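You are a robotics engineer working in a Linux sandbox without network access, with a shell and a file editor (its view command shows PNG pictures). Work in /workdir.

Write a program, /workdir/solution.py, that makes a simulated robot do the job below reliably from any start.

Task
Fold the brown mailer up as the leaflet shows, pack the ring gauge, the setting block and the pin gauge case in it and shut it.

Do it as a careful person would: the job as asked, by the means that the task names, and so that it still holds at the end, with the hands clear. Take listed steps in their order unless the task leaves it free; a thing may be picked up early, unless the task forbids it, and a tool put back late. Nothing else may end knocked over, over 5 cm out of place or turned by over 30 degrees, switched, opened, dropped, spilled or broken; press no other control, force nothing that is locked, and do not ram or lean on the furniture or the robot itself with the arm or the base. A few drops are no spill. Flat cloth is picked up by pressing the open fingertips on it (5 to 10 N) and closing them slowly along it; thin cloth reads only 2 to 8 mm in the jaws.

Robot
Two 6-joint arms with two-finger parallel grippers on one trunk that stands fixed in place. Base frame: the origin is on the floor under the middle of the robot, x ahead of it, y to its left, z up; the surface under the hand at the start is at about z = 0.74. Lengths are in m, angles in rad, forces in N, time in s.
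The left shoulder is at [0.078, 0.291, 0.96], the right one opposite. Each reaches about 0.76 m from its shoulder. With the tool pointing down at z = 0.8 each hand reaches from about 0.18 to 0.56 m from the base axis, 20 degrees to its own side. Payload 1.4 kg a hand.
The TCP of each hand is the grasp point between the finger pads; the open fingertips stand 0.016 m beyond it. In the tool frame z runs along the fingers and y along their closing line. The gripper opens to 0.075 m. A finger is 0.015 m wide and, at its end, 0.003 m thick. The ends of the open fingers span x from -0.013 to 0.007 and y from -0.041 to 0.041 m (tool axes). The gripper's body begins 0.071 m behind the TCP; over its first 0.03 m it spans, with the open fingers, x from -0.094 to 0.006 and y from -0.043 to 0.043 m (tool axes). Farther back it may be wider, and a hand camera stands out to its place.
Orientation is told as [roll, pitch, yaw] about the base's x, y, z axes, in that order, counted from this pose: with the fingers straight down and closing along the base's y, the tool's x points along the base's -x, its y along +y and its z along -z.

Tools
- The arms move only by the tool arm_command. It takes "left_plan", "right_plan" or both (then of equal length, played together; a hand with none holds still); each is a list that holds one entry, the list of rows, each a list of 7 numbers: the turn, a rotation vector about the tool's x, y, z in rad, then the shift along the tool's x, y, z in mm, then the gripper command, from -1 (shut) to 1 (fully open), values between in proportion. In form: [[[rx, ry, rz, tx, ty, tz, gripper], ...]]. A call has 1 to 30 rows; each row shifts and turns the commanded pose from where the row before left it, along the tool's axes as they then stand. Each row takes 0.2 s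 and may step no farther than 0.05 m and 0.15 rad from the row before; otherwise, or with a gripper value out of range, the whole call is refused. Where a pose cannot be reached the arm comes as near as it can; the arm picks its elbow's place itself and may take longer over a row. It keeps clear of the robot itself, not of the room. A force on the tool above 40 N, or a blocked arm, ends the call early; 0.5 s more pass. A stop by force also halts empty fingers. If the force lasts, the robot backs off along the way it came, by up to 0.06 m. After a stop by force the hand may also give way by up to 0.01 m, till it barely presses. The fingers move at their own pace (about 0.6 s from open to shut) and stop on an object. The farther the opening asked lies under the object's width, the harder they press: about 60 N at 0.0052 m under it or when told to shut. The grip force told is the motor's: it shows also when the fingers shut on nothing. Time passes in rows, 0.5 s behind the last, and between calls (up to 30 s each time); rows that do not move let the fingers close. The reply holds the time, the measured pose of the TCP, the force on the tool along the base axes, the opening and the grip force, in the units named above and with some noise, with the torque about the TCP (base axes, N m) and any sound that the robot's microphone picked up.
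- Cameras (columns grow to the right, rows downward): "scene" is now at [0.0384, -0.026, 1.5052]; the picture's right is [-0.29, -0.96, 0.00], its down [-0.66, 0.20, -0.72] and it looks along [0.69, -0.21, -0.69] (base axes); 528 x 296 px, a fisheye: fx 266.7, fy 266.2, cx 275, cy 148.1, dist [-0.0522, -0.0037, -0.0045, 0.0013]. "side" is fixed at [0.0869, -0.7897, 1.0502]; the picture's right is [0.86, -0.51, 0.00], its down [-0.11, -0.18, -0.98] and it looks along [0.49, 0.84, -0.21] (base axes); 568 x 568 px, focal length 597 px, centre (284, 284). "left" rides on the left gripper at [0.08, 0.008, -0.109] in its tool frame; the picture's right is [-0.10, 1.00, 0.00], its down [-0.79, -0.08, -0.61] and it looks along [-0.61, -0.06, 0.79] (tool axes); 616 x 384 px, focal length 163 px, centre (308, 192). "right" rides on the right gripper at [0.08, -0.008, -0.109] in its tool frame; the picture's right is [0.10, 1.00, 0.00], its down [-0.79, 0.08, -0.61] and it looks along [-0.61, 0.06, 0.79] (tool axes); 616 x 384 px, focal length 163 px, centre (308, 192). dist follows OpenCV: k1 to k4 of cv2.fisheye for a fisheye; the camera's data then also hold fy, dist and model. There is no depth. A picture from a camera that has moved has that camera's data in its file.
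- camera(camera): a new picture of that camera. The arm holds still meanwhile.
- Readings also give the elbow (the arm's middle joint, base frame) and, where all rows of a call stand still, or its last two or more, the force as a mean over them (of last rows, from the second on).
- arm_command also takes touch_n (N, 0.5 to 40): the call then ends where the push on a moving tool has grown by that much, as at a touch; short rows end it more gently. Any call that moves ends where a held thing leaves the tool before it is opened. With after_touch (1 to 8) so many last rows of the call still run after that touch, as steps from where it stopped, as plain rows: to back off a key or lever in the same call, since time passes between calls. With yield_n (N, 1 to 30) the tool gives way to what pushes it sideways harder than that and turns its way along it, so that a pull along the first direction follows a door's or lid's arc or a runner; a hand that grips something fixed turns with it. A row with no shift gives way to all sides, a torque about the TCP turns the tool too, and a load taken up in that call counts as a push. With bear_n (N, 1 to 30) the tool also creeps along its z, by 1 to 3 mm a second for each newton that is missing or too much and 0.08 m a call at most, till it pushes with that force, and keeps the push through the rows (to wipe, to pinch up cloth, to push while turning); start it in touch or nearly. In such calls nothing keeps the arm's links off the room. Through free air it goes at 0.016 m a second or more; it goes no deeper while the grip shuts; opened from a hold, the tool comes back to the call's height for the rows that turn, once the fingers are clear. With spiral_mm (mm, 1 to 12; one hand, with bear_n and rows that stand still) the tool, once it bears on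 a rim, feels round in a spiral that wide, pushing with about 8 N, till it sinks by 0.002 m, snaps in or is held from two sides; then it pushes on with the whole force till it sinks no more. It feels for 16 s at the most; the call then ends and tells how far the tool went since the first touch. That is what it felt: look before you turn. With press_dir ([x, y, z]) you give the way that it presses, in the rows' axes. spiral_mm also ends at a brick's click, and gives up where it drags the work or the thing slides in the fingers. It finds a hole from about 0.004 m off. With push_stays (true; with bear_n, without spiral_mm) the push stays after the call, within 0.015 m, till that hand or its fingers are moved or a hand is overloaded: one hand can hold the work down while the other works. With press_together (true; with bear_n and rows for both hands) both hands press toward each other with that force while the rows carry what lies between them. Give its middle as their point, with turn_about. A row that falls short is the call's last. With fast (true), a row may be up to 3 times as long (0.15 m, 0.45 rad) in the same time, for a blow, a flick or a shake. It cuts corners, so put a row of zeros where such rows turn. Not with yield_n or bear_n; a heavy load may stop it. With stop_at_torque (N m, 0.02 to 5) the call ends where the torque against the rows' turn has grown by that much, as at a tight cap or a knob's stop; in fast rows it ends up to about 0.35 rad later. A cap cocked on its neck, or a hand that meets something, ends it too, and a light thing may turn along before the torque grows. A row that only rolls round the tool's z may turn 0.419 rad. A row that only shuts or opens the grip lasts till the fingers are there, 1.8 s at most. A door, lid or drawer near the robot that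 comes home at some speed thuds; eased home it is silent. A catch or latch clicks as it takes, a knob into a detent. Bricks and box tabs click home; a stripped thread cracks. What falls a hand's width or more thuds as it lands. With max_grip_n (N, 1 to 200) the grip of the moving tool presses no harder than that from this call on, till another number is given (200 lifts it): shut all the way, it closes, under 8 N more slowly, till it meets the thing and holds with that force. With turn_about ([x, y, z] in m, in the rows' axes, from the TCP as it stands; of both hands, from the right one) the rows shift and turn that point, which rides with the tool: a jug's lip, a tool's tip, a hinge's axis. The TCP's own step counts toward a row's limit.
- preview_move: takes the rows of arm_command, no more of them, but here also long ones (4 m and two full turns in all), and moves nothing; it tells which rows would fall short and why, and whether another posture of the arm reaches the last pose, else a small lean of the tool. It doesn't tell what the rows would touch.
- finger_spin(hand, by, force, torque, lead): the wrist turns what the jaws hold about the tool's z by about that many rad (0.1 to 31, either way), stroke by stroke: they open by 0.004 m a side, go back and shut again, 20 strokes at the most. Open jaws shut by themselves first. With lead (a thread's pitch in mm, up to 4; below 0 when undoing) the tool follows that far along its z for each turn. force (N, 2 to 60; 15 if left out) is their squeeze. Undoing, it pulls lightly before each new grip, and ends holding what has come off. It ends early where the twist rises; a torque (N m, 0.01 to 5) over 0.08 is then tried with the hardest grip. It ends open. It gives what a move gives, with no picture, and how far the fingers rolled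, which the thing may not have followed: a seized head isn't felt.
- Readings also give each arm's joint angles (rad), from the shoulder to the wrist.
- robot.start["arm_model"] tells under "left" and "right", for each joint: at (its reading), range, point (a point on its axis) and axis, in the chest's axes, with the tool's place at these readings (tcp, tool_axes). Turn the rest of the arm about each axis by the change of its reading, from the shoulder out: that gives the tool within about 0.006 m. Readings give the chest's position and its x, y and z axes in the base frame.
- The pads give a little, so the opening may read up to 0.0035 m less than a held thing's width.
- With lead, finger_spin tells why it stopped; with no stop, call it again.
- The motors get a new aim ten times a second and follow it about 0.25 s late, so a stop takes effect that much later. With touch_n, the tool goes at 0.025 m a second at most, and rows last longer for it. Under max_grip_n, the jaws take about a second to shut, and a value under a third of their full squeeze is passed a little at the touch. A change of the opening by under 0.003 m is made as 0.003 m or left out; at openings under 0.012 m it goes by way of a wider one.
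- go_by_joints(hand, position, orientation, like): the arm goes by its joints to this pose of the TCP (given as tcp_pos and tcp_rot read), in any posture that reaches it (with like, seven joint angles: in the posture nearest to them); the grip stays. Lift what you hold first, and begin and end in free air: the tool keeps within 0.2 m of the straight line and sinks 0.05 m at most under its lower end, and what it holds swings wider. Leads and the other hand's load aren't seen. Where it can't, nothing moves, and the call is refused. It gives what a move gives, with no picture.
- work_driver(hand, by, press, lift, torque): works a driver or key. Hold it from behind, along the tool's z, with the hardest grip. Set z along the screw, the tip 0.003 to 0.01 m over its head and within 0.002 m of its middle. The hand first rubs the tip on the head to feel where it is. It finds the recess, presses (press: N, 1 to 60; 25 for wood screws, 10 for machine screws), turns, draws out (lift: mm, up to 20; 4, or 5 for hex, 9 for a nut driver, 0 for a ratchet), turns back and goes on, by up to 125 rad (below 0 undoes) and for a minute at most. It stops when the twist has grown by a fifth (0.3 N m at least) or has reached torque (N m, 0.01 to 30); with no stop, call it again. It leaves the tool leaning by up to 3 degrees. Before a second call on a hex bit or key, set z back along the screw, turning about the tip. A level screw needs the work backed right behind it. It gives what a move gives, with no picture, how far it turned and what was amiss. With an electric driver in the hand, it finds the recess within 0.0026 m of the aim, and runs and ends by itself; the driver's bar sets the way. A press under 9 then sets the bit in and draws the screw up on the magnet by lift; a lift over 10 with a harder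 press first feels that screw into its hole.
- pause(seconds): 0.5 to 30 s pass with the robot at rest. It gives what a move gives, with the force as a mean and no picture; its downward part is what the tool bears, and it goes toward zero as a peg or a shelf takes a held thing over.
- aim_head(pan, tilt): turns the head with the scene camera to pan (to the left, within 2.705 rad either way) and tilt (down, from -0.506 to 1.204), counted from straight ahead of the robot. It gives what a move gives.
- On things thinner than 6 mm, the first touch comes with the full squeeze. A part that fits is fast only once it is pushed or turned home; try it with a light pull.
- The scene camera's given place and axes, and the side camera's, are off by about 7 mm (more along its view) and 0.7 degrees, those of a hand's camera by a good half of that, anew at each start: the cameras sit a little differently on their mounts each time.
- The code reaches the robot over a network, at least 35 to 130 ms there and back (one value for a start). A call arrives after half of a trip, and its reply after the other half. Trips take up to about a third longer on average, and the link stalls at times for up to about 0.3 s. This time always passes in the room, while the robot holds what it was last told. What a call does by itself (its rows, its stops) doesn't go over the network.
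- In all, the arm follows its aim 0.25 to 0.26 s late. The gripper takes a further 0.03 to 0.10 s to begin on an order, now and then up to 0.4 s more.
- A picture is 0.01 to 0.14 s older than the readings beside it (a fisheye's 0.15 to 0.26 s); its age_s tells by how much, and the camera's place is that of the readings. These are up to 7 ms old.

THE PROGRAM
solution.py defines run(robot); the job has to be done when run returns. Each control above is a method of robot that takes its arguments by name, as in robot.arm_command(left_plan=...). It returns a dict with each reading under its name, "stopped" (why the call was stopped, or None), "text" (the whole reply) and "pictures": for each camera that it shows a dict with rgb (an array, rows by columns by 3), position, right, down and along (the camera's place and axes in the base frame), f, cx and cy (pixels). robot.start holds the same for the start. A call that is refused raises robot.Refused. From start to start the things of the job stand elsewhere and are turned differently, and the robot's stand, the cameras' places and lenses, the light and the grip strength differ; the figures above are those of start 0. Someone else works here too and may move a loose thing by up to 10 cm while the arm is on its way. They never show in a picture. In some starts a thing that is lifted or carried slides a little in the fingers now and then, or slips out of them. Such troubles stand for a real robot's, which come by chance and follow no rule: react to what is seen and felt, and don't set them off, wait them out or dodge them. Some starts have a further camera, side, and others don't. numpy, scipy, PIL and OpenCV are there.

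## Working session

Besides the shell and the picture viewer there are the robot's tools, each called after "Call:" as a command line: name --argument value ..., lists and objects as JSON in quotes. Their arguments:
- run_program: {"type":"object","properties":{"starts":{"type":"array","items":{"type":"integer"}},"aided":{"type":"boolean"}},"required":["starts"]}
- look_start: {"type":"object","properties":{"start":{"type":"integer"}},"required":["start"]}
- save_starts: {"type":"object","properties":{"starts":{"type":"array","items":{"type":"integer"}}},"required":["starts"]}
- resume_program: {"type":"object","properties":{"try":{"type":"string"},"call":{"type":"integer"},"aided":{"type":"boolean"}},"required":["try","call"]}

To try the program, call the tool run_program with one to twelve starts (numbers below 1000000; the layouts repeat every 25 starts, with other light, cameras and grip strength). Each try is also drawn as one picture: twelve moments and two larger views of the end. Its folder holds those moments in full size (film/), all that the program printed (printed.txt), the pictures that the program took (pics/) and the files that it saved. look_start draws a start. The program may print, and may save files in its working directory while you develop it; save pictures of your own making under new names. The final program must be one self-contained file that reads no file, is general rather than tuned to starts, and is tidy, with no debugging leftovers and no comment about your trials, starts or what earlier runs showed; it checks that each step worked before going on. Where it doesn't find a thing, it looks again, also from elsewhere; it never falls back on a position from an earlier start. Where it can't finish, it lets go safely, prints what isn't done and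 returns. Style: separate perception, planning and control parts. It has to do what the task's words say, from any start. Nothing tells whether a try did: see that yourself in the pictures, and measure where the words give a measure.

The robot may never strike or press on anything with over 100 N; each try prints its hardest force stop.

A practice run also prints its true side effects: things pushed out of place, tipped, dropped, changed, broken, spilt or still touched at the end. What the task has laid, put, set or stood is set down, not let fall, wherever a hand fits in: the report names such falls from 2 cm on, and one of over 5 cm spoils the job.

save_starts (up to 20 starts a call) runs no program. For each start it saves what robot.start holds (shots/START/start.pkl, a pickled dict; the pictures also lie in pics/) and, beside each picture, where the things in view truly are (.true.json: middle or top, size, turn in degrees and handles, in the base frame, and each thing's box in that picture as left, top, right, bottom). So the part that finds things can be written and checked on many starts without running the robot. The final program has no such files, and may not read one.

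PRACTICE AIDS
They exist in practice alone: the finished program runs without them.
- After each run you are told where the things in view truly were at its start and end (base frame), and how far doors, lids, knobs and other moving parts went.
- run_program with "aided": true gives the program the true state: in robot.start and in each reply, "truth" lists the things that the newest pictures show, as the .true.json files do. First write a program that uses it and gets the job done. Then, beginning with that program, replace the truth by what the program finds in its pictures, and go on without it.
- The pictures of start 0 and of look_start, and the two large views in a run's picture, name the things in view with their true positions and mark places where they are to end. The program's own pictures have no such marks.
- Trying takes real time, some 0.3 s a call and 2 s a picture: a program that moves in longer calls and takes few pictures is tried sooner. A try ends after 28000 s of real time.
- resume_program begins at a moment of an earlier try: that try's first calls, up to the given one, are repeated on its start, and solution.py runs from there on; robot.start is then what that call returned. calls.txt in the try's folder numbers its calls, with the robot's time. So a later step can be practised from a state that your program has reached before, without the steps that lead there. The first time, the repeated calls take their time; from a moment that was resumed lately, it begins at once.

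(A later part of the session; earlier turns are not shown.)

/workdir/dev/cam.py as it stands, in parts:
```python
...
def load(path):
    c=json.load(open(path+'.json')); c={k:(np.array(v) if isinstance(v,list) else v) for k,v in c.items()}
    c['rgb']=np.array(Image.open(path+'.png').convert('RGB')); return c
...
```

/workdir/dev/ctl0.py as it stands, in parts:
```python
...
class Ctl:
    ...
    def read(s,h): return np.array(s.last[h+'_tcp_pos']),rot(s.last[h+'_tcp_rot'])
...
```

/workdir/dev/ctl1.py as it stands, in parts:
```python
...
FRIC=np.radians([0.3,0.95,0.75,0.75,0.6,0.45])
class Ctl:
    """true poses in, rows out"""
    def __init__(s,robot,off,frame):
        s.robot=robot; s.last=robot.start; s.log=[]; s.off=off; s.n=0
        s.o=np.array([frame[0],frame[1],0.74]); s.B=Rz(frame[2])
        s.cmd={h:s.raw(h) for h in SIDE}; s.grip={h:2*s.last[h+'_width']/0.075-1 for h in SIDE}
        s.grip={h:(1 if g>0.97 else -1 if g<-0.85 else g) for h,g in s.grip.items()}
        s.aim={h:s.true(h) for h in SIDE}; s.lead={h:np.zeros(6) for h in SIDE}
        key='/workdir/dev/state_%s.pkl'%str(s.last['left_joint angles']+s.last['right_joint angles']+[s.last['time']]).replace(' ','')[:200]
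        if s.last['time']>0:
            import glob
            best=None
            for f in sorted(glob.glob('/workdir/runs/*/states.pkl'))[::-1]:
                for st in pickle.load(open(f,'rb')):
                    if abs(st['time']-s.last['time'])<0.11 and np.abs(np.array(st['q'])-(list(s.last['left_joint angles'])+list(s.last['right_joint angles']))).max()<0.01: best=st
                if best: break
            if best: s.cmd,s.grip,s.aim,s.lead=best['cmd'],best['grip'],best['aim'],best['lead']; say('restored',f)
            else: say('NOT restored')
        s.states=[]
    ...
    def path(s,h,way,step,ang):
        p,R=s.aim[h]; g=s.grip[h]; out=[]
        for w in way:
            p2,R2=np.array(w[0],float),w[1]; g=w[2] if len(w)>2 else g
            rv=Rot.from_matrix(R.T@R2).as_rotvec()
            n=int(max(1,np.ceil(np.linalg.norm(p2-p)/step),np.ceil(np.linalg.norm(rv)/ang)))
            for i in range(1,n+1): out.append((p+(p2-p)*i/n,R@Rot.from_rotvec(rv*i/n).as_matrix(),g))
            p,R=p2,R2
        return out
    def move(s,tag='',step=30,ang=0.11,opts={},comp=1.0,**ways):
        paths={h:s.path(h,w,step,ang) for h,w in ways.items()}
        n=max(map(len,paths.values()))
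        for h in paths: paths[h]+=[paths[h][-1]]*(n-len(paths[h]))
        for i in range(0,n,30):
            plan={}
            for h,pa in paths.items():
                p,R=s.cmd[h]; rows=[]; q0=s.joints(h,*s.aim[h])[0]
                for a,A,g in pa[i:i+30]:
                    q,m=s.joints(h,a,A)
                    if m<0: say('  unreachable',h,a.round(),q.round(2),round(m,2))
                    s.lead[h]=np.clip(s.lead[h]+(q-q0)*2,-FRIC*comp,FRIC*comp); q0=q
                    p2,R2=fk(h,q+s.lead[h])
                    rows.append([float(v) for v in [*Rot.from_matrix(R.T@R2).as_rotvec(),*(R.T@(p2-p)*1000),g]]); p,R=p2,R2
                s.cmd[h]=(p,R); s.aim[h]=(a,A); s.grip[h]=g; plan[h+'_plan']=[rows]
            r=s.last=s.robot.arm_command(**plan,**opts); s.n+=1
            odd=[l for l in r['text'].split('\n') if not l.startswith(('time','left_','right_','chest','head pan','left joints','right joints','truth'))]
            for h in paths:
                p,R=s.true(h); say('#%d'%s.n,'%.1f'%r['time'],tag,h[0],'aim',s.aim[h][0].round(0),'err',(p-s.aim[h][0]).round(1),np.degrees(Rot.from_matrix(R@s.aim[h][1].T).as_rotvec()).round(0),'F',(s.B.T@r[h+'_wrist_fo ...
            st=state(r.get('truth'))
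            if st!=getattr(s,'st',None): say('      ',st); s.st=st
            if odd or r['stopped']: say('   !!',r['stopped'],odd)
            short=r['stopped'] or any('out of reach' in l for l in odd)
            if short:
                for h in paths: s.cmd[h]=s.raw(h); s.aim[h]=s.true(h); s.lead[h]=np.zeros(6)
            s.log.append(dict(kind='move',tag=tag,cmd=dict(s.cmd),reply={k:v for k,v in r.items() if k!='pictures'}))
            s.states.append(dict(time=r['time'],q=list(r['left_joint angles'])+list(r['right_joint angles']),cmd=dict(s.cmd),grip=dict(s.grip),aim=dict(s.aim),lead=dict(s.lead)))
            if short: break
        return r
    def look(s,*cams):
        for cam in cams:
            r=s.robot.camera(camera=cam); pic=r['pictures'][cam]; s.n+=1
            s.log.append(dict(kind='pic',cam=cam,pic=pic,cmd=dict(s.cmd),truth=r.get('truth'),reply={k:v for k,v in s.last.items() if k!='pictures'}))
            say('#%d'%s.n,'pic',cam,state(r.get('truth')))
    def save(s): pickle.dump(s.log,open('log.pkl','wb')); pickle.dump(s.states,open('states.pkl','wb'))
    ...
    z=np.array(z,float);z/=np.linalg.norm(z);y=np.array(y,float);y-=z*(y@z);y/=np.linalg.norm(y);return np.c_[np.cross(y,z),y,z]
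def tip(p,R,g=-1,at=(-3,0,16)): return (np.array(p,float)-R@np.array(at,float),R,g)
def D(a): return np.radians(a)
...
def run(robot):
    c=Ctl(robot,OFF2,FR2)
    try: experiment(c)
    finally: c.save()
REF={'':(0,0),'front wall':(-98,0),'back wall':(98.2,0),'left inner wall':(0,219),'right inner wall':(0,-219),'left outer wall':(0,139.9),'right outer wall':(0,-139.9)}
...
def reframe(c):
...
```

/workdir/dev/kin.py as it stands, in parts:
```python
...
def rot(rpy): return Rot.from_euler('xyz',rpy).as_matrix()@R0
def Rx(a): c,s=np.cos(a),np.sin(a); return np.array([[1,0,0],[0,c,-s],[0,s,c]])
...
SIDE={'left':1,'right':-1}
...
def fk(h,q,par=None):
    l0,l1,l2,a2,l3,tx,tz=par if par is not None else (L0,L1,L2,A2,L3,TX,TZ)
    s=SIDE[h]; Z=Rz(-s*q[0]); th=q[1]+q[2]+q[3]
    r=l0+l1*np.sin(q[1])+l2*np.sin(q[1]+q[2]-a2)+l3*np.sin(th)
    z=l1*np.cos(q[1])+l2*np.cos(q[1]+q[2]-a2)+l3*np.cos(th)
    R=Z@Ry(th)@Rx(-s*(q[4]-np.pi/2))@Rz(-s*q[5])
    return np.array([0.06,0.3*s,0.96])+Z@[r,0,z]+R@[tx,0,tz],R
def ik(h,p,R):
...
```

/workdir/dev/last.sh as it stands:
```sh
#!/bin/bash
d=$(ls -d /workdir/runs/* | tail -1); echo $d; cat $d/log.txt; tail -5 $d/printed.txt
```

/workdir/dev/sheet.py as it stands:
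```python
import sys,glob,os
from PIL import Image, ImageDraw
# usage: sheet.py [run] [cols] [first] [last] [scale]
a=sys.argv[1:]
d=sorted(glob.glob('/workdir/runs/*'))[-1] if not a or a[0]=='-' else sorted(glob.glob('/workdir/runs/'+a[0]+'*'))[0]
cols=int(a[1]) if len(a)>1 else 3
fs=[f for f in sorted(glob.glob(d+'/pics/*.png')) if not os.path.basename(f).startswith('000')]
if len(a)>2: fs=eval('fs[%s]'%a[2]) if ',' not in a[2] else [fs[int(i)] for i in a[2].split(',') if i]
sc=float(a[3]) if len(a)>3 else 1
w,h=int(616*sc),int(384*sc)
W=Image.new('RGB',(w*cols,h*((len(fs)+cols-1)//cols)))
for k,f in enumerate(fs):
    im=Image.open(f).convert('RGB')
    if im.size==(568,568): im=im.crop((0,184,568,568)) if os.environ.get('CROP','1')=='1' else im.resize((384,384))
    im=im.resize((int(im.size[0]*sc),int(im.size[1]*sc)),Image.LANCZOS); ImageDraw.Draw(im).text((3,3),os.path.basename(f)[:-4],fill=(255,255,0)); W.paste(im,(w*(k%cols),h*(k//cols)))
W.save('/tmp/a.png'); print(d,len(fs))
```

Call:
run_program --starts '[2]' --aided true

```text
start 2: the program ran to its end; ended at 90 s after 49 calls; force stops 0; side effects: none; picture: runs/009_start2/film.png
truly, at the start (base frame, m): brown mailer middle [0.389, 0.031, 0.741], turned -88.0 degrees; ring gauge middle [0.727, 0.368, 0.748], turned -105.0 degrees; brown mailer inside top [0.393, 0.031, 0.743], turned -88.0 degrees; setting block middle [0.535, 0.274, 0.748], turned 149.0 degrees; pin gauge case middle [0.511, -0.377, 0.748], turned -105.0 degrees; brown mailer right front ear middle [0.297, -0.1, 0.741], turned to -0.0 degrees (shut 90.0, open 0.0); brown mailer front wall middle [0.292, 0.027, 0.741], turned to 0.0 degrees (shut 90.0, open 0.0); brown mailer right outer wall middle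 [0.394, -0.109, 0.741], turned to -0.0 degrees (shut 90.0, open 0.0); brown mailer right wall top middle [0.396, -0.149, 0.741], turned to 0.0 degrees (shut 90.0, open 0.0); brown mailer right inner wall middle [0.397, -0.188, 0.741], turned to 0.0 degrees (shut 90.0, open 0.0); brown mailer right back ear middle [0.491, -0.093, 0.741], turned to 0.0 degrees (shut 90.0, open 0.0); brown mailer left front ear middle [0.288, 0.155, 0.741], turned to -0.0 degrees (shut 90.0, open 0.0); brown mailer back wall middle [0.488, 0.034, 0.741], turned to -0.0 degrees (shut 90.0, open 0.0); brown mailer left inner wall middle [0.382, 0.25, 0.741], turned to 0.0 degrees (shut 90.0, open 0.0); brown mailer left outer wall middle [0.385, 0.171, 0.741], turned to 0.0 degrees (shut 90.0, open 0.0); brown mailer left wall top middle [0.383, 0.211, 0.741], turned to 0.0 degrees (shut 90.0, open 0.0)
truly, at the end (base frame, m): brown mailer middle [0.391, 0.048, 0.742], turned -89.0 degrees; ring gauge middle [0.727, 0.368, 0.748], turned -105.0 degrees; brown mailer inside top [0.395, 0.048, 0.743], turned -89.0 degrees; setting block middle [0.535, 0.274, 0.748], turned 149.0 degrees; pin gauge case middle [0.511, -0.377, 0.748], turned -105.0 degrees; brown mailer front wall middle [0.293, 0.046, 0.742], turned to 0.0 degrees (shut 90.0, open 0.0); brown mailer left front ear middle [0.292, 0.174, 0.742], turned to 0.9 degrees (shut 90.0, open 0.0); brown mailer right front ear middle [0.297, -0.081, 0.742], turned to 0.0 degrees (shut 90.0, open 0.0); brown mailer right outer wall middle [0.394, -0.092, 0.742], turned to 0.0 degrees (shut 90.0, open 0.0); brown mailer left wall top middle [0.387, 0.228, 0.742], turned to 0.0 degrees (shut 90.0, open 0.0); brown mailer left outer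 wall middle [0.388, 0.188, 0.742], turned to 0.1 degrees (shut 90.0, open 0.0); brown mailer left inner wall middle [0.386, 0.267, 0.742], turned to -0.0 degrees (shut 90.0, open 0.0); brown mailer back wall middle [0.489, 0.05, 0.742], turned to -0.0 degrees (shut 90.0, open 0.0); brown mailer right wall top middle [0.395, -0.132, 0.742], turned to 0.0 degrees (shut 90.0, open 0.0); brown mailer right back ear middle [0.49, -0.077, 0.742], turned to 0.0 degrees (shut 90.0, open 0.0); brown mailer right inner wall middle [0.396, -0.171, 0.742], turned to -0.0 degrees (shut 90.0, open 0.0)
truly, parts that move: brown mailer right front ear turns from 90 (shut) to 0 (open) degrees: -0 at the start, -0 to -0 on the way, 0 at the end; brown mailer front wall turns from 90 (shut) to 0 (open) degrees: 0 at the start, 0 to 0.1 on the way, 0 at the end; brown mailer right outer wall turns from 90 (shut) to 0 (open) degrees: -0 at the start, -0 to -0 on the way, 0 at the end; brown mailer right wall top turns from 90 (shut) to 0 (open) degrees: 0 at the start, 0 to 0 on the way, 0 at the end; brown mailer right inner wall turns from 90 (shut) to 0 (open) degrees: 0 at the start, 0 to 0 on the way, -0 at the end; brown mailer right back ear turns from 90 (shut) to 0 (open) degrees: 0 at the start, 0 to 0 on the way, 0 at the end; brown mailer left front ear turns from 90 (shut) to 0 (open) degrees: -0 at the start, -0 to 2.2 on the way, 0.9 at the end; brown mailer back wall turns from 90 (shut) to 0 (open) degrees: -0 at the start, -0 to -0 on the way, -0 at the end
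```

```bash
cd /workdir/dev; ./last.sh; python3 sheet.py - 3 1:
```

```text
/workdir/runs/009_start2
#1 3.0  l aim [-95. 160. 128.] err [-2.2 -0.5 -1.9] [ 0.  1. -0.] F [0.7 1.2 2.9] w75.0
#1 3.0  r aim [-43. -44. 115.] err [ 0.8 -0.5 -0.4] [ 0. -0.  0.] F [-2.3 -1.7  0. ] w0.0
       box [0.389, 0.031, 0.741] 2 t0 
#3 pic scene box [0.389, 0.031, 0.741] 2 t0 
--- try 45 45
#4 5.7  l aim [-95. 150.  58.] err [-3.5 -0.6 -1.9] [ 0.  0. -0.] F [ 0.9 -0.4  1.7] w75.0
#4 5.7  r aim [-43. -24.  35.] err [-3.1 -0.9 -2.1] [ 0.  1. -0.] F [ 0.6 -0.   0.1] w0.0
#5 7.3 down l aim [-95. 150.  37.] err [-3.2 -0.3  1.2] [-0.  0.  0.] F [-0.4  1.4  5.7] w74.8
#5 7.3 down r aim [-43. -24.   7.] err [-3.3 -1.1 10.7] [ 0.  1. -0.] F [-1.1 -2.7  7.9] w0.0
#6 9.3 drag r aim [-43.  -4.  -1.] err [ -2.1 -14.4  18.8] [-2.  2. -1.] F [-1.2 -7.3 11.4] w0.0
       box [0.39, 0.034, 0.741] 2 t0 
#7 10.5 in l aim [-95. 135.  38.] err [-4.8  7.6  0.4] [1. 2. 2.] F [ 0.2 10.9 10.9] w75.0
#8 12.1 up l aim [-95. 131.  52.] err [-4.1  2.3 -2.3] [1. 1. 0.] F [ 1.6 -1.1 -2.5] w75.0
#9 pic left box [0.39, 0.034, 0.741] 2 t0 
#10 13.2 push l aim [-95. 123.  52.] err [-0.8  1.3 -1. ] [ 1. -0.  0.] F [1.3 1.5 0. ] w75.0
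       box [0.39, 0.035, 0.741] 2 t0 
#11 pic left box [0.39, 0.035, 0.741] 2 t0 
#12 14.2 off l aim [-95. 165.  68.] err [1.4 0.5 0.6] [-0. -0. -0.] F [ 0.1 -0.9 -1.9] w75.0
#12 14.2 off r aim [-43. -24.  35.] err [-5.8 -6.2 -4. ] [-2.  1.  0.] F [ 3.5  3.2 -1.2] w0.0
       box [0.39, 0.035, 0.742] 2 t0 
--- try 35 55
#13 15.2  l aim [-95. 143.  55.] err [-0.9  0.1 -0.4] [-0. -0. -0.] F [ 2.   0.8 -0.8] w75.0
#13 15.2  r aim [-43. -24.  35.] err [-3.9 -5.  -2.2] [-1.  1.  0.] F [-0.5  0.6  0.3] w0.0
#14 16.8 down l aim [-95. 143.  34.] err [-3.5  0.9  1.6] [ 0.  1. -0.] F [0.6 2.5 7.7] w74.8
#14 16.8 down r aim [-43. -24.   7.] err [-1.1 -1.8 10.7] [-0.  0.  0.] F [-0.9 -1.4  8.1] w0.0
       box [0.39, 0.035, 0.741] 2 t0 
#15 18.8 drag r aim [-43.  -4.  -1.] err [ -0.2 -11.7  18.5] [-2.  1. -0.] F [-3.7 -7.6 13.2] w0.0
       box [0.391, 0.041, 0.741] 2 t0 
#16 20.0 in l aim [-95. 128.  35.] err [-4.3  7.5  0.5] [1. 2. 1.] F [-2.7  6.   9.5] w75.0
#17 22.0 up l aim [-95. 138.  54.] err [-0.2  0.6 -0.8] [-0.  0.  0.] F [-2.4 -2.3  0.8] w75.0
#18 pic left box [0.391, 0.041, 0.741] 2 t0 
#19 23.1 push l aim [-95. 130.  54.] err [-5.6 -0.3 -3.2] [-0.  1. -0.] F [ 1.1  1.1 -2.1] w75.0
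#20 pic left box [0.391, 0.041, 0.741] 2 t0 
#21 24.6 off l aim [-95. 158.  65.] err [ 1.4 -0.1  0.8] [-0. -0. -0.] F [-0.5 -0.1 -1.7] w75.0
#21 24.6 off r aim [-43. -24.  35.] err [-5.2 -5.9 -3.9] [-1.  1. -0.] F [ 1.7  1.3 -1.7] w0.0
       box [0.391, 0.041, 0.742] 2 t0 
--- try 20 55
#22 25.8  l aim [-95. 135.  48.] err [ 3.2 -0.4 -0.8] [-0. -0.  0.] F [1.  1.9 0. ] w75.0
#22 25.8  r aim [-43. -24.  35.] err [-4.  -6.8 -3.9] [-1.  1. -0.] F [ 0.7  1.2 -1.5] w0.0
#23 27.4 down l aim [-95. 135.  27.] err [-3.5  0.5  1.2] [0. 0. 0.] F [-0.3  1.7  6.8] w75.0
#23 27.4 down r aim [-43. -24.   7.] err [ 0.5 -2.4 10.5] [-0.  0. -0.] F [-2.4 -2.3  6.8] w0.0
       box [0.391, 0.041, 0.741] 2 t0 
#24 29.4 drag r aim [-43.  -4.  -1.] err [  0.8 -10.4  18.8] [-2.  1. -1.] F [-2.1 -8.2 12.1] w0.0
       box [0.392, 0.048, 0.741] 1 t0 
#25 30.3 in l aim [-95. 120.  28.] err [-4.6  6.3 -0.4] [2. 1. 0.] F [-3.9  4.8  7.6] w75.0
#26 32.7 up l aim [-95. 138.  54.] err [ -4.5  11.4 -11.3] [4. 1. 0.] F [-1.5  4.3  1.4] w75.0
       box [0.392, 0.048, 0.741] 1 t0 Lfe=2
#27 pic left box [0.392, 0.048, 0.741] 1 t0 Lfe=2
#28 33.8 push l aim [-95. 130.  54.] err [-5.3  0.6 -4. ] [0. 1. 0.] F [ 1.2  0.8 -0.3] w75.0
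       box [0.392, 0.049, 0.741] 1 t0 Lfe=1
#29 pic left box [0.392, 0.049, 0.741] 1 t0 Lfe=1
#30 35.7 off l aim [-95. 150.  58.] err [1.1 0.2 1.9] [ 0. -0.  0.] F [ 0.   0.5 -1.4] w75.0
#30 35.7 off r aim [-43. -24.  35.] err [-3.5 -5.8 -3.5] [-1.  1.  0.] F [ 2.1  1.9 -0.6] w0.0
       box [0.391, 0.048, 0.742] 1 t0 Lfe=1
#31 38.1 arc l aim [-95. 113.  68.] err [-5.4  0.6 -1.9] [0. 1. 0.] F [ 0.6  0.7 -3.7] w75.0
#32 40.1 back l aim [-95. 132.  51.] err [ 0.  -0.1 -1.7] [-0.  0. -0.] F [-0.1 -0.4  0.9] w75.0
#34 pic left box [0.391, 0.048, 0.742] 1 t0 Lfe=1
#35 46.3 arc l aim [-95.  96.  75.] err [ 1.2 -0.1  1.5] [ 0. -0. -0.] F [ 0.6  1.2 -1.2] w75.0
#36 49.5 back l aim [-95. 134.  47.] err [ 1.1 -0.9 -0.9] [0. 0. 0.] F [-2.3 -0.7  0.7] w75.0
#38 pic left box [0.391, 0.048, 0.742] 1 t0 Lfe=1
#39 56.6 arc l aim [-95.  78.  76.] err [ 1.5 -0.9  2.8] [-0. -1.  0.] F [-1.6  0.5 -0.6] w75.0
#40 60.6 back l aim [-95. 134.  47.] err [ 0.4 -0.6 -1. ] [-0. -0.  0.] F [-2.1 -1.   2.3] w75.0
#42 pic left box [0.391, 0.048, 0.742] 1 t0 Lfe=1
#43 68.5 arc l aim [-95.  59.  71.] err [-1.   0.4 -1.6] [ 0.  0. -0.] F [-1.6  1.   0.5] w75.0
#44 73.3 back l aim [-95. 134.  47.] err [ 0.3 -0.2 -1.6] [ 0. -0. -0.] F [-2.8 -2.2  1.8] w75.0
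#46 pic left box [0.391, 0.048, 0.742] 1 t0 Lfe=1
#47 78.8 off l aim [-95. 170.  98.] err [ 1.  -0.1  1.5] [-0. -0.  0.] F [ 0.2  1.6 -1.4] w75.0
#48 pic left box [0.391, 0.048, 0.742] 1 t0 Lfe=1
/workdir/runs/009_start2 11
```

```bash
cd /workdir/dev; cat > stiff.py <<'EOF'
from kin import *
import pickle,glob
def jac(h,q):
    p,R=fk(h,q); J=[]
    for e in np.eye(6):
        p2,R2=fk(h,q+1e-5*e); J.append(np.r_[(p2-p),Rot.from_matrix(R2@R.T).as_rotvec()]/1e-5)
    return np.array(J).T
if __name__=='__main__':
  for h in SIDE:
    E=[];T=[]
    for f in glob.glob('../runs/00[6-9]*/log.pkl'):
        for l in pickle.load(open(f,'rb')):
            if l['kind']!='move': continue
            r=l['reply']; q=ik(h,np.array(r[h+'_tcp_pos']),rot(r[h+'_tcp_rot']))[0]; qc=ik(h,*l['cmd'][h])[0]
            E.append(qc-q); T.append(-jac(h,q).T@np.r_[r[h+'_wrist_force'],r[h+'_ft_torque']])
    E=np.array(E);T=np.array(T)
    for j in range(6):
        a=np.polyfit(E[:,j],T[:,j],1); print(h,j,a.round(2),np.std(np.polyval(a,E[:,j])-T[:,j]).round(3),np.degrees([E[:,j].min(),E[:,j].max()]).round(1))
EOF
python3 stiff.py
```

```text
left 0 [5.52e+01 2.00e-02] 0.297 [-0.6  1.8]
left 1 [43.24  0.21] 0.464 [-1.2  1.5]
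left 2 [48.11  0.16] 0.351 [-1.   0.8]
left 3 [10.01 -0.04] 0.293 [-4.   1.1]
left 4 [ 9.61 -0.07] 0.211 [-5.   0.8]
left 5 [ 9.07 -0.01] 0.058 [-1.3  1.6]
right 0 [50.94  0.11] 0.254 [-0.4  1.3]
right 1 [49.96  0.38] 0.544 [-1.2  3.4]
right 2 [48.85  0.06] 0.422 [-1.1  0.7]
right 3 [17.3   0.15] 0.28 [-7.   0.2]
right 4 [15.89  0.06] 0.111 [-0.8  2.1]
right 5 [13.72 -0.05] 0.057 [-0.5  1.2]
```

```bash
cd /workdir/dev; cat > exp1.py <<'EOF'
def experiment(c):
    Dn=rot([0,0,0]); RR=Rx(D(15))@Dn
    L=lambda y,z,t,x=-118: tip([x,y,z],Rx(D(-t))@Dn)
    c.move(left=[L(220,100,50)],right=[tip([-60,-0,100],RR)])
    c.robot.aim_head(pan=0,tilt=1.1); c.n+=1; c.look('scene')
    c.move(right=[tip([-68,0,20],RR)])
    c.move('down',step=6,right=[tip([-68,0,-8],RR)])
    c.move('drag',step=8,right=[tip([-118,0,-8],RR),tip([-112,0,-14],RR)])
    reframe(c)
    c.move(left=[L(185,10,65)]); c.look('left')
    c.move('under',step=8,left=[L(175,-14,65),L(150,-12,65)]); c.look('left','side')
    r=45
    def A(b): return L(100+r*np.cos(D(b)),r*np.sin(D(b)),max(65-b/2,15))
    for a in [20,45,70,95,120,150]:
        c.move('arc',step=10,left=[A(b) for b in range(0,a+1,12)]+[A(a)])
        if a>100: c.look('left')
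        c.move('back',step=10,left=[A(b) for b in range(a,0,-12)]+[A(-5)])
        c.robot.pause(seconds=5); c.n+=1; c.look('left')
    c.robot.pause(seconds=30); c.look('left')
    c.robot.pause(seconds=30); c.look('left')
EOF
cat kin.py ctl1.py exp1.py > ../solution.py
```

```text
(no output)
```

Call:
run_program --starts '[2]' --aided true

```text
start 2: the program ran to its end; ended at 127 s after 41 calls; force stops 0; side effects: mailer front is still touched; picture: runs/010_start2/film.png
truly, at the start (base frame, m): brown mailer middle [0.389, 0.031, 0.741], turned -88.0 degrees; ring gauge middle [0.727, 0.368, 0.748], turned -105.0 degrees; brown mailer inside top [0.393, 0.031, 0.743], turned -88.0 degrees; setting block middle [0.535, 0.274, 0.748], turned 149.0 degrees; pin gauge case middle [0.511, -0.377, 0.748], turned -105.0 degrees; brown mailer right front ear middle [0.297, -0.1, 0.741], turned to -0.0 degrees (shut 90.0, open 0.0); brown mailer front wall middle [0.292, 0.027, 0.741], turned to 0.0 degrees (shut 90.0, open 0.0); brown mailer right outer wall middle [0.394, -0.109, 0.741], turned to -0.0 degrees (shut 90.0, open 0.0); brown mailer right wall top middle [0.396, -0.149, 0.741], turned to 0.0 degrees (shut 90.0, open 0.0); brown mailer right inner wall middle [0.397, -0.188, 0.741], turned to 0.0 degrees (shut 90.0, open 0.0); brown mailer right back ear middle [0.491, -0.093, 0.741], turned to 0.0 degrees (shut 90.0, open 0.0); brown mailer left front ear middle [0.288, 0.155, 0.741], turned to -0.0 degrees (shut 90.0, open 0.0); brown mailer back wall middle [0.488, 0.034, 0.741], turned to -0.0 degrees (shut 90.0, open 0.0); brown mailer left inner wall middle [0.382, 0.25, 0.741], turned to 0.0 degrees (shut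 90.0, open 0.0); brown mailer left outer wall middle [0.385, 0.171, 0.741], turned to 0.0 degrees (shut 90.0, open 0.0); brown mailer left wall top middle [0.383, 0.211, 0.741], turned to 0.0 degrees (shut 90.0, open 0.0)
truly, at the end (base frame, m): brown mailer middle [0.368, 0.042, 0.742], turned -90.0 degrees; ring gauge middle [0.727, 0.368, 0.748], turned -105.0 degrees; brown mailer inside top [0.372, 0.042, 0.743], turned -90.0 degrees; setting block middle [0.535, 0.274, 0.748], turned 149.0 degrees; brown mailer front wall middle [0.271, 0.041, 0.741], turned to -0.0 degrees (shut 90.0, open 0.0); brown mailer left front ear middle [0.271, 0.169, 0.742], turned to 0.0 degrees (shut 90.0, open 0.0); brown mailer right front ear middle [0.273, -0.086, 0.742], turned to 0.1 degrees (shut 90.0, open 0.0); brown mailer left outer wall middle [0.367, 0.182, 0.742], turned to 0.0 degrees (shut 90.0, open 0.0); brown mailer left wall top middle [0.367, 0.222, 0.742], turned to -0.0 degrees (shut 90.0, open 0.0); brown mailer right outer wall middle [0.37, -0.098, 0.742], turned to 0.0 degrees (shut 90.0, open 0.0); brown mailer left inner wall middle [0.367, 0.261, 0.742], turned to -0.0 degrees (shut 90.0, open 0.0); brown mailer back wall middle [0.467, 0.043, 0.742], turned to -0.0 degrees (shut 90.0, open 0.0); brown mailer right wall top middle [0.37, -0.138, 0.742], turned to -0.0 degrees (shut 90.0, open 0.0); brown mailer right back ear middle [0.466, -0.085, 0.742], turned to 0.0 degrees (shut 90.0, open 0.0); brown mailer left back ear middle [0.464, 0.17, 0.742], turned to 0.0 degrees (shut 90.0, open 0.0); brown mailer right inner wall middle [0.37, -0.177, 0.742], turned to -0.0 degrees (shut 90.0, open 0.0)
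truly, parts that move: brown mailer right front ear turns from 90 (shut) to 0 (open) degrees: -0 at the start, -0 to 0.1 on the way, 0.1 at the end; brown mailer front wall turns from 90 (shut) to 0 (open) degrees: 0 at the start, 0 to 0 on the way, -0 at the end; brown mailer right outer wall turns from 90 (shut) to 0 (open) degrees: -0 at the start, -0 to -0 on the way, 0 at the end; brown mailer right wall top turns from 90 (shut) to 0 (open) degrees: 0 at the start, 0 to 0 on the way, -0 at the end; brown mailer right inner wall turns from 90 (shut) to 0 (open) degrees: 0 at the start, 0 to 0 on the way, -0 at the end; brown mailer right back ear turns from 90 (shut) to 0 (open) degrees: 0 at the start, 0 to 0 on the way, 0 at the end; brown mailer left front ear turns from 90 (shut) to 0 (open) degrees: -0 at the start, -0 to -0 on the way, 0 at the end; brown mailer back wall turns from 90 (shut) to 0 (open) degrees: -0 at the start, -0 to -0 on the way, -0 at the end
```

```bash
cd /workdir/dev; ./last.sh; python3 sheet.py - 3 1:
```

```text
/workdir/runs/010_start2
#1 2.6  l aim [-121.  232.  110.] err [-2.4 -0.8 -1.4] [-0.  1. -0.] F [0.8 2.1 1.9] w0.0
#1 2.6  r aim [-63.  -4. 115.] err [ 1.  -0.5 -1.1] [ 0. -0. -0.] F [-2.2 -2.1 -0.1] w0.0
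       box [0.389, 0.031, 0.741] 2 t0 
#3 pic scene box [0.389, 0.031, 0.741] 2 t0 
#4 5.1  r aim [-71.  -4.  35.] err [-2.4 -1.2 -1.4] [0. 0. 0.] F [0.8 0.3 2. ] w0.0
#5 6.7 down r aim [-71.  -4.   7.] err [-3.8 -1.  11. ] [-0.  1.  0.] F [-1.5 -3.2  8.2] w0.0
#6 9.1 drag r aim [-115.   -4.    1.] err [16.2 11.  16.7] [ 3. -3. -1.] F [-2.1 -3.3  8.9] w0.0
       box [0.369, 0.041, 0.742] 1 t0 
#7 10.1  l aim [-121.  200.   17.] err [ 4.7 11.1 62.3] [10.  1.  1.] F [-0.1 -0.5  2.2] w0.0
   !! None ["left hand out of reach, approached as far as the arm can: row 2 (row 2: the arm would meet the robot's body; short by 0.017 m and 0.052 rad)"]
#8 pic left box [0.369, 0.041, 0.742] 1 t0 
#9 11.0 under l aim [-121.  165.   -5.] err [ 4.7 46.1 84.3] [10.  1.  1.] F [-0.4 -0.9  0.7] w0.0
   !! None ["left hand out of reach, approached as far as the arm can: row 1 (row 1: the arm would meet the robot's body; short by 0.01 m and 0.017 rad)"]
#10 pic left box [0.369, 0.041, 0.742] 1 t0 
#11 pic side box [0.369, 0.041, 0.742] 1 t0 
#12 11.9 arc l aim [-121.  155.   25.] err [ 4.8 55.2 54. ] [-0.  1.  1.] F [ 0.2 -0.   0.8] w0.0
   !! None ["left hand out of reach, approached as far as the arm can: row 1 (row 1: the arm would meet the robot's body; short by 0.014 m and 0.035 rad)"]
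#13 12.7 back l aim [-121.  160.    2.] err [ 4.8 51.  76.4] [12.  1.  1.] F [ 0.3 -0.   1.2] w0.0
   !! None ["left hand out of reach, approached as far as the arm can: row 1 (row 1: the arm would meet the robot's body; short by 0.015 m and 0.017 rad)"]
#15 pic left box [0.369, 0.041, 0.742] 1 t0 
#16 19.2 arc l aim [-121.  143.   44.] err [ 4.8 68.  34.9] [-13.   1.   1.] F [-0.5 -0.4  1.7] w0.0
   !! None ["left hand out of reach, approached as far as the arm can: row 1 (row 1: the arm would meet the robot's body; short by 0.014 m and 0.035 rad)"]
#17 20.0 back l aim [-121.  160.    2.] err [ 5.6 50.1 74.6] [13.  0.  1.] F [0.9 1.3 0.2] w0.0
   !! None ["left hand out of reach, approached as far as the arm can: row 1 (row 1: the arm would meet the robot's body; short by 0.008 m and 0.035 rad)"]
#19 pic left box [0.369, 0.041, 0.742] 1 t0 
#20 26.5 arc l aim [-121.  123.   56.] err [ 5.3 86.2 20.6] [-25.   0.   1.] F [0.6 0.9 0.6] w0.0
   !! None ["left hand out of reach, approached as far as the arm can: row 1 (row 1: the arm would meet the robot's body; short by 0.015 m and 0.035 rad)"]
#21 29.5 back l aim [-121.  160.    2.] err [ -2.4 -27.8  45. ] [31.  1. -0.] F [ 1.4 -0.9  0.2] w0.0
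   !! None ["left hand out of reach, approached as far as the arm can: row 12 (row 12: the arm would meet the robot's body; short by 0.004 m and 0.052 rad)"]
#23 pic left box [0.369, 0.041, 0.742] 1 t0 
#24 35.9 arc l aim [-121.  101.   60.] err [ -2.9  31.2 -13. ] [-19.   1.   0.] F [ 0.5 -0.   0.7] w0.0
       box [0.369, 0.042, 0.742] 1 t0 
   !! None ["left hand out of reach, approached as far as the arm can: row 1 (row 1: the arm would meet the robot's body; short by 0.011 m and 0.105 rad)"]
#25 38.7 back l aim [-121.  160.    2.] err [ -7.2 -25.7  45.2] [31.  1. -1.] F [-1.4 -0.1  1.8] w0.0
   !! None ["left hand out of reach, approached as far as the arm can: row 11 (row 11: the arm would meet the robot's body; short by 0.004 m and 0.035 rad)"]
#27 pic left box [0.369, 0.042, 0.742] 1 t0 
#28 45.2 arc l aim [-121.   82.   54.] err [-7.3 52.4 -7.1] [-22.   1.  -0.] F [-1.  -0.7  0.9] w0.0
   !! None ["left hand out of reach, approached as far as the arm can: row 1 (row 1: the arm would meet the robot's body; short by 0.011 m and 0.105 rad)"]
#29 pic left box [0.369, 0.042, 0.742] 1 t0 
#30 48.9 back l aim [-121.  160.    2.] err [ -3.8 -26.3  45.1] [31.  1. -0.] F [-0.5 -0.6  1.9] w0.0
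   !! None ["left hand out of reach, approached as far as the arm can: row 15 (row 15: the arm would meet the robot's body; short by 0.004 m and 0.035 rad)"]
#32 pic left box [0.369, 0.042, 0.742] 1 t0 
#33 55.3 arc l aim [-121.   65.   38.] err [-4.1 68.3  9.2] [-21.   1.   0.] F [ 0.6 -0.1  1.3] w0.0
   !! None ["left hand out of reach, approached as far as the arm can: row 1 (row 1: the arm would meet the robot's body; short by 0.011 m and 0.105 rad)"]
#34 pic left box [0.369, 0.042, 0.742] 1 t0 
#35 59.8 back l aim [-121.  160.    2.] err [ -5.  -25.8  45. ] [31.  1. -0.] F [-0.4 -1.4  1.2] w0.0
       box [0.368, 0.042, 0.742] 1 t0 
   !! None ["left hand out of reach, approached as far as the arm can: row 19 (row 19: the arm would meet the robot's body; short by 0.003 m and 0.035 rad)"]
#37 pic left box [0.368, 0.042, 0.742] 1 t0 
#38 pic left box [0.368, 0.042, 0.742] 0 t0 
#39 pic left box [0.368, 0.042, 0.742] 0 t0 
/workdir/runs/010_start2 13
```

```bash
cd /workdir/dev; python3 - <<'EOF'
s=open('ctl1.py').read()
s=s.replace("class Ctl:","""KQ={'left':np.array([50,50,50,10,10,9.]),'right':np.array([50,50,50,16,16,13.])}
def jac(h,q,at):
    p,R=fk(h,q); p=p+R@at
    return np.array([((lambda a:a[0]+a[1]@at)(fk(h,q+1e-5*e))-p)/1e-5 for e in np.eye(6)]).T
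class Abort(Exception): pass
class Ctl:""")
s=s.replace("s.lead={h:np.zeros(6) for h in SIDE}","s.lead={h:np.zeros(6) for h in SIDE}; s.F={h:np.zeros(3) for h in SIDE}")
s=s.replace("p,R=s.aim[h]; g=s.grip[h]; out=[]","p,R=s.aim[h]; g=s.grip[h]; out=[]; F=s.F[h]")
s=s.replace("g=w[2] if len(w)>2 else g\n","g0=g; g=w[2] if len(w)>2 else g; F2=np.array(w[3] if len(w)>3 else [0,0,0.]); at=np.array(w[4] if len(w)>4 else [0,0,0.])\n")
s=s.replace("np.ceil(np.linalg.norm(rv)/ang)))","np.ceil(np.linalg.norm(rv)/ang),np.ceil(np.linalg.norm(F2-F)/4)))")
s=s.replace(".as_matrix(),g))\n            p,R=p2,R2",".as_matrix(),g,F+(F2-F)*i/n,at))\n            p,R,F=p2,R2,F2")
s=s.replace("for a,A,g in pa[i:i+30]:","for a,A,g,F,at in pa[i:i+30]:")
s=s.replace("fk(h,q+s.lead[h])","fk(h,q+s.lead[h]+jac(h,q,at/1000).T@s.B@F/KQ[h])")
s=s.replace("s.grip[h]=g; plan","s.grip[h]=g; s.F[h]=F; plan")
s=s.replace("s.lead[h]=np.zeros(6)\n","s.lead[h]=np.zeros(6); s.F[h]=np.zeros(3)\n")
s=s.replace("lead=dict(s.lead)","lead=dict(s.lead),F=dict(s.F)").replace("best['lead'];","best['lead']; s.F=best['F'];")
s=s.replace("            if short: break\n","            if short:\n                if 'touch_n' not in opts: raise Abort()\n                break\n")
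s=s.replace("def tip(p,R,g=-1,at=(-3,0,16)): return (np.array(p,float)-R@np.array(at,float),R,g)","def tip(p,R,g=-1,at=(-3,0,16),F=(0,0,0)): return (np.array(p,float)-R@np.array(at,float),R,g,np.array(F,float),np.array(at,float))\ndef G(w): return w/37.5-1")
s=s.replace("    finally: c.save()","    except Abort: c.look('left','right','side')\n    finally: c.save()")
open('ctl1.py','w').write(s)
EOF
cat > exp1.py <<'EOF'
def experiment(c):
    Dn=rot([0,0,0]); RR=Rx(D(15))@Dn
    def P(roll,w,z=2.8,N=0,y=92): return tip([-92,y,z],Rx(D(roll))@Dn,G(w),(-3,-w/2,16),(0,0,-N))
    c.move(left=[P(-2,75,100)],right=[tip([-40,-120,100],RR)])
    c.robot.aim_head(pan=0,tilt=1.1); c.n+=1; c.look('scene')
    c.move(left=[P(-2,75,15)])
    c.move('down',step=5,left=[P(-2,75),P(-2,75,N=10)])
    for w in [68,62]:
        c.move('close',left=[P(-2,w,N=10,y=92+(75-w)/2)]*3)
    c.look('left')
    for r in [3,8,15,22,30]:
        c.move('roll',ang=0.04,left=[P(r,62,N=10,y=98.5)])
    c.look('left','side')
    c.move('open',left=[P(30,75,N=5,y=98.5)]*3+[P(20,75,40)])
    c.look('left')
EOF
cat kin.py ctl1.py exp1.py > ../solution.py
```

```text
(no output)
```

Call:
run_program --starts '[2]' --aided true

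```text
start 2: the program ran to its end; ended at 19 s after 17 calls; force stops 0; side effects: none; picture: runs/011_start2/film.png
truly, at the start (base frame, m): brown mailer middle [0.389, 0.031, 0.741], turned -88.0 degrees; ring gauge middle [0.727, 0.368, 0.748], turned -105.0 degrees; brown mailer inside top [0.393, 0.031, 0.743], turned -88.0 degrees; setting block middle [0.535, 0.274, 0.748], turned 149.0 degrees; pin gauge case middle [0.511, -0.377, 0.748], turned -105.0 degrees; brown mailer right front ear middle [0.297, -0.1, 0.741], turned to -0.0 degrees (shut 90.0, open 0.0); brown mailer front wall middle [0.292, 0.027, 0.741], turned to 0.0 degrees (shut 90.0, open 0.0); brown mailer right outer wall middle [0.394, -0.109, 0.741], turned to -0.0 degrees (shut 90.0, open 0.0); brown mailer right wall top middle [0.396, -0.149, 0.741], turned to 0.0 degrees (shut 90.0, open 0.0); brown mailer right inner wall middle [0.397, -0.188, 0.741], turned to 0.0 degrees (shut 90.0, open 0.0); brown mailer right back ear middle [0.491, -0.093, 0.741], turned to 0.0 degrees (shut 90.0, open 0.0); brown mailer left front ear middle [0.288, 0.155, 0.741], turned to -0.0 degrees (shut 90.0, open 0.0); brown mailer back wall middle [0.488, 0.034, 0.741], turned to -0.0 degrees (shut 90.0, open 0.0); brown mailer left inner wall middle [0.382, 0.25, 0.741], turned to 0.0 degrees (shut 90.0, open 0.0); brown mailer left outer wall middle [0.385, 0.171, 0.741], turned to 0.0 degrees (shut 90.0, open 0.0); brown mailer left wall top middle [0.383, 0.211, 0.741], turned to 0.0 degrees (shut 90.0, open 0.0)
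truly, at the end (base frame, m): brown mailer middle [0.389, 0.034, 0.742], turned -88.0 degrees; ring gauge middle [0.727, 0.368, 0.748], turned -105.0 degrees; brown mailer inside top [0.393, 0.034, 0.743], turned -88.0 degrees; setting block middle [0.535, 0.274, 0.748], turned 149.0 degrees; pin gauge case middle [0.511, -0.377, 0.748], turned -105.0 degrees; brown mailer left front ear middle [0.289, 0.159, 0.747], turned to 12.4 degrees (shut 90.0, open 0.0); brown mailer left outer wall middle [0.385, 0.174, 0.742], turned to 0.0 degrees (shut 90.0, open 0.0); brown mailer right outer wall middle [0.392, -0.106, 0.742], turned to 0.0 degrees (shut 90.0, open 0.0); brown mailer right front ear middle [0.296, -0.096, 0.742], turned to 0.0 degrees (shut 90.0, open 0.0); brown mailer right wall top middle [0.394, -0.146, 0.742], turned to -0.0 degrees (shut 90.0, open 0.0); brown mailer left wall top middle [0.384, 0.214, 0.742], turned to -0.0 degrees (shut 90.0, open 0.0); brown mailer front wall middle [0.291, 0.032, 0.741], turned to 0.0 degrees (shut 90.0, open 0.0); brown mailer right inner wall middle [0.395, -0.185, 0.742], turned to 0.0 degrees (shut 90.0, open 0.0); brown mailer left inner wall middle [0.383, 0.253, 0.742], turned to -0.0 degrees (shut 90.0, open 0.0); brown mailer right back ear middle [0.489, -0.091, 0.742], turned to 0.0 degrees (shut 90.0, open 0.0); brown mailer left back ear middle [0.482, 0.164, 0.742], turned to 0.1 degrees (shut 90.0, open 0.0)
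truly, parts that move: brown mailer right front ear turns from 90 (shut) to 0 (open) degrees: -0 at the start, -0 to -0 on the way, 0 at the end; brown mailer front wall turns from 90 (shut) to 0 (open) degrees: 0 at the start, 0 to 0 on the way, 0 at the end; brown mailer right outer wall turns from 90 (shut) to 0 (open) degrees: -0 at the start, -0 to -0 on the way, 0 at the end; brown mailer right wall top turns from 90 (shut) to 0 (open) degrees: 0 at the start, 0 to 0 on the way, -0 at the end; brown mailer right inner wall turns from 90 (shut) to 0 (open) degrees: 0 at the start, 0 to 0 on the way, 0 at the end; brown mailer right back ear turns from 90 (shut) to 0 (open) degrees: 0 at the start, 0 to 0 on the way, 0 at the end; brown mailer left front ear turns from 90 (shut) to 0 (open) degrees: -0 at the start, -0 to 35.9 on the way, 12.4 at the end; brown mailer back wall turns from 90 (shut) to 0 (open) degrees: -0 at the start, -0 to -0 on the way, -0 at the end
```

```bash
cd /workdir/dev; ./last.sh; python3 sheet.py - 3 1:
```

```text
/workdir/runs/011_start2
#1 3.2  l aim [-95. 130. 115.] err [ 0.1 -2.2 -0.2] [-0.  0. -0.] F [-1.2  1.7  1.5] w75.0
#1 3.2  r aim [ -43. -124.  115.] err [-1.5 -2.  -2.6] [-0.  0. -0.] F [-0.1 -0.4  0.9] w0.0
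       box [0.389, 0.031, 0.741] 2 t0 
#3 pic scene box [0.389, 0.031, 0.741] 2 t0 
#4 5.7  l aim [-95. 130.  30.] err [-3.7 -1.9 -1.2] [-0.  1. -0.] F [1.  0.6 2. ] w75.0
#5 7.5 down l aim [-95. 130.  17.] err [-4.7  0.3 -1.5] [ 0.  1. -0.] F [ 0.2  1.2 18.4] w75.0
       box [0.389, 0.031, 0.742] 2 t0 
#6 8.7 close l aim [-95. 130.  18.] err [-5.  -0.6 -1.9] [0. 1. 0.] F [ 0.3  0.6 18.2] w68.7
       box [0.389, 0.033, 0.742] 2 t0 
#7 9.9 close l aim [-95. 130.  18.] err [-5.1 -1.  -1.8] [-0.  1.  0.] F [ 1.8  1.2 18.2] w63.6
       box [0.389, 0.034, 0.742] 2 t0 
#8 pic left box [0.389, 0.034, 0.742] 2 t0 
#9 11.2 roll l aim [-95. 129.  20.] err [-5.  -1.5 -1.6] [-1.  2.  0.] F [-1.1  1.2 15.3] w63.4
       box [0.389, 0.034, 0.742] 2 t0 Lfe=5
#10 12.4 roll l aim [-95. 127.  23.] err [-5.5 -1.8 -1. ] [-1.  2.  0.] F [-0.3  0.6 15. ] w63.1
       box [0.389, 0.034, 0.742] 2 t0 Lfe=11
#11 13.8 roll l aim [-95. 124.  26.] err [-5.5 -2.9 -0.7] [-0.  2.  0.] F [-1.4  1.  15.6] w62.7
       box [0.389, 0.034, 0.742] 2 t0 Lfe=19
#12 15.2 roll l aim [-95. 121.  29.] err [-5.8 -3.1 -0.5] [-1.  2.  1.] F [-2.3  1.3 14.8] w62.1
       box [0.389, 0.034, 0.742] 2 t0 Lfe=27
#13 16.6 roll l aim [-95. 117.  32.] err [-6.  -3.8 -0.3] [-1.  1.  0.] F [-1.   0.3 13.7] w61.5
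       box [0.389, 0.034, 0.742] 2 t0 Lfe=36
#14 pic left box [0.389, 0.034, 0.742] 2 t0 Lfe=36
#15 pic side box [0.389, 0.034, 0.742] 2 t0 Lfe=36
#16 18.5 open l aim [-95. 122.  68.] err [-1.8 -0.8  0.1] [-0. -0. -0.] F [ 2.9 -2.8 -0.7] w75.0
       box [0.389, 0.034, 0.742] 2 t0 Lfe=12
#17 pic left box [0.389, 0.034, 0.742] 2 t0 Lfe=12
/workdir/runs/011_start2 4
```

```bash
cd /workdir/dev; cat > exp1.py <<'EOF'
def experiment(c):
    Dn=rot([0,0,0]); RR=Rx(D(15))@Dn
    def P(roll,w,z=2.8,N=0,y=92): return tip([-92,y,z],Rx(D(roll))@Dn,G(w),(-3,-w/2,16),(0,0,-N))
    c.move(left=[P(-2,75,100)],right=[tip([-40,-120,100],RR)])
    c.robot.aim_head(pan=0,tilt=1.1); c.n+=1; c.look('scene')
    c.move(left=[P(-2,75,15)])
    c.move('down',step=5,left=[P(-2,75),P(-2,75,N=6)])
    c.move('close',left=[P(-2,62,N=6,y=98.5)]*4)
    c.move('roll',ang=0.06,left=[P(38,62,N=6,y=98.5)])
    c.move('open',left=[P(38,75,N=2,y=98.5)]*3+[P(20,75,40)])
    L=lambda y,z,t,x=-92: tip([x,y,z],Rx(D(-t))@Dn)
    c.move(left=[L(190,50,30)])
    c.move(right=[tip([-75,-40,20],RR)])
    c.move(step=5,right=[tip([-75,-40,3],RR,F=(0,0,-8))])
    reframe(c)
    c.move(left=[L(175,6,35),L(152,6,35)])
    r=45
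    def A(b): return L(100+r*np.cos(D(b)),max(6,r*np.sin(D(b))),max(35-b/4,5))
    for a in [50,80,110,140,160]:
        c.move('arc',step=12,left=[A(b) for b in range(10,a,15)]+[A(a)])
        c.move('back',step=12,left=[A(b) for b in range(a,0,-15)]+[A(5)])
        c.robot.pause(seconds=3); c.n+=1; c.look('left')
    c.robot.pause(seconds=30); c.look('left')
    c.robot.pause(seconds=30); c.look('left')
EOF
cat kin.py ctl1.py exp1.py > ../solution.py
```

```text
(no output)
```

Call:
run_program --starts '[2]' --aided true

```text
start 2: the program ran to its end; ended at 133 s after 36 calls; force stops 0; side effects: mailer front is still touched; picture: runs/012_start2/film.png
truly, at the start (base frame, m): brown mailer middle [0.389, 0.031, 0.741], turned -88.0 degrees; ring gauge middle [0.727, 0.368, 0.748], turned -105.0 degrees; brown mailer inside top [0.393, 0.031, 0.743], turned -88.0 degrees; setting block middle [0.535, 0.274, 0.748], turned 149.0 degrees; pin gauge case middle [0.511, -0.377, 0.748], turned -105.0 degrees; brown mailer right front ear middle [0.297, -0.1, 0.741], turned to -0.0 degrees (shut 90.0, open 0.0); brown mailer front wall middle [0.292, 0.027, 0.741], turned to 0.0 degrees (shut 90.0, open 0.0); brown mailer right outer wall middle [0.394, -0.109, 0.741], turned to -0.0 degrees (shut 90.0, open 0.0); brown mailer right wall top middle [0.396, -0.149, 0.741], turned to 0.0 degrees (shut 90.0, open 0.0); brown mailer right inner wall middle [0.397, -0.188, 0.741], turned to 0.0 degrees (shut 90.0, open 0.0); brown mailer right back ear middle [0.491, -0.093, 0.741], turned to 0.0 degrees (shut 90.0, open 0.0); brown mailer left front ear middle [0.288, 0.155, 0.741], turned to -0.0 degrees (shut 90.0, open 0.0);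 brown mailer back wall middle [0.488, 0.034, 0.741], turned to -0.0 degrees (shut 90.0, open 0.0); brown mailer left inner wall middle [0.382, 0.25, 0.741], turned to 0.0 degrees (shut 90.0, open 0.0); brown mailer left outer wall middle [0.385, 0.171, 0.741], turned to 0.0 degrees (shut 90.0, open 0.0); brown mailer left wall top middle [0.383, 0.211, 0.741], turned to 0.0 degrees (shut 90.0, open 0.0)
truly, at the end (base frame, m): brown mailer middle [0.387, 0.038, 0.742], turned -89.0 degrees; ring gauge middle [0.727, 0.368, 0.748], turned -105.0 degrees; brown mailer inside top [0.391, 0.038, 0.743], turned -89.0 degrees; setting block middle [0.535, 0.274, 0.748], turned 149.0 degrees; pin gauge case middle [0.511, -0.377, 0.748], turned -105.0 degrees; brown mailer left front ear middle [0.289, 0.14, 0.769], turned to 83.8 degrees (shut 90.0, open 0.0); brown mailer front wall middle [0.289, 0.037, 0.741], turned to 0.0 degrees (shut 90.0, open 0.0); brown mailer right front ear middle [0.291, -0.091, 0.742], turned to 0.1 degrees (shut 90.0, open 0.0); brown mailer left outer wall middle [0.385, 0.178, 0.742], turned to 0.0 degrees (shut 90.0, open 0.0); brown mailer left wall top middle [0.384, 0.218, 0.742], turned to -0.0 degrees (shut 90.0, open 0.0); brown mailer right outer wall middle [0.388, -0.102, 0.742], turned to 0.0 degrees (shut 90.0, open 0.0); brown mailer left inner wall middle [0.384, 0.257, 0.742], turned to -0.0 degrees (shut 90.0, open 0.0); brown mailer right wall top middle [0.389, -0.142, 0.742], turned to -0.0 degrees (shut 90.0, open 0.0); brown mailer right inner wall middle [0.389, -0.181, 0.742], turned to -0.0 degrees (shut 90.0, open 0.0); brown mailer back wall middle [0.485, 0.039, 0.742], turned to -0.1 degrees (shut 90.0,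 open 0.0); brown mailer right back ear middle [0.485, -0.089, 0.742], turned to -0.0 degrees (shut 90.0, open 0.0)
truly, parts that move: brown mailer right front ear turns from 90 (shut) to 0 (open) degrees: -0 at the start, -0 to 0.1 on the way, 0.1 at the end; brown mailer front wall turns from 90 (shut) to 0 (open) degrees: 0 at the start, 0 to 0 on the way, 0 at the end; brown mailer right outer wall turns from 90 (shut) to 0 (open) degrees: -0 at the start, -0 to 0.1 on the way, 0 at the end; brown mailer right wall top turns from 90 (shut) to 0 (open) degrees: 0 at the start, 0 to 0 on the way, -0 at the end; brown mailer right inner wall turns from 90 (shut) to 0 (open) degrees: 0 at the start, 0 to 0 on the way, -0 at the end; brown mailer right back ear turns from 90 (shut) to 0 (open) degrees: 0 at the start, 0 to 0 on the way, -0 at the end; brown mailer left front ear turns from 90 (shut) to 0 (open) degrees: -0 at the start, -0.1 to 162.6 on the way, 83.8 at the end; brown mailer back wall turns from 90 (shut) to 0 (open) degrees: -0 at the start, -0.1 to -0 on the way, -0.1 at the end
```

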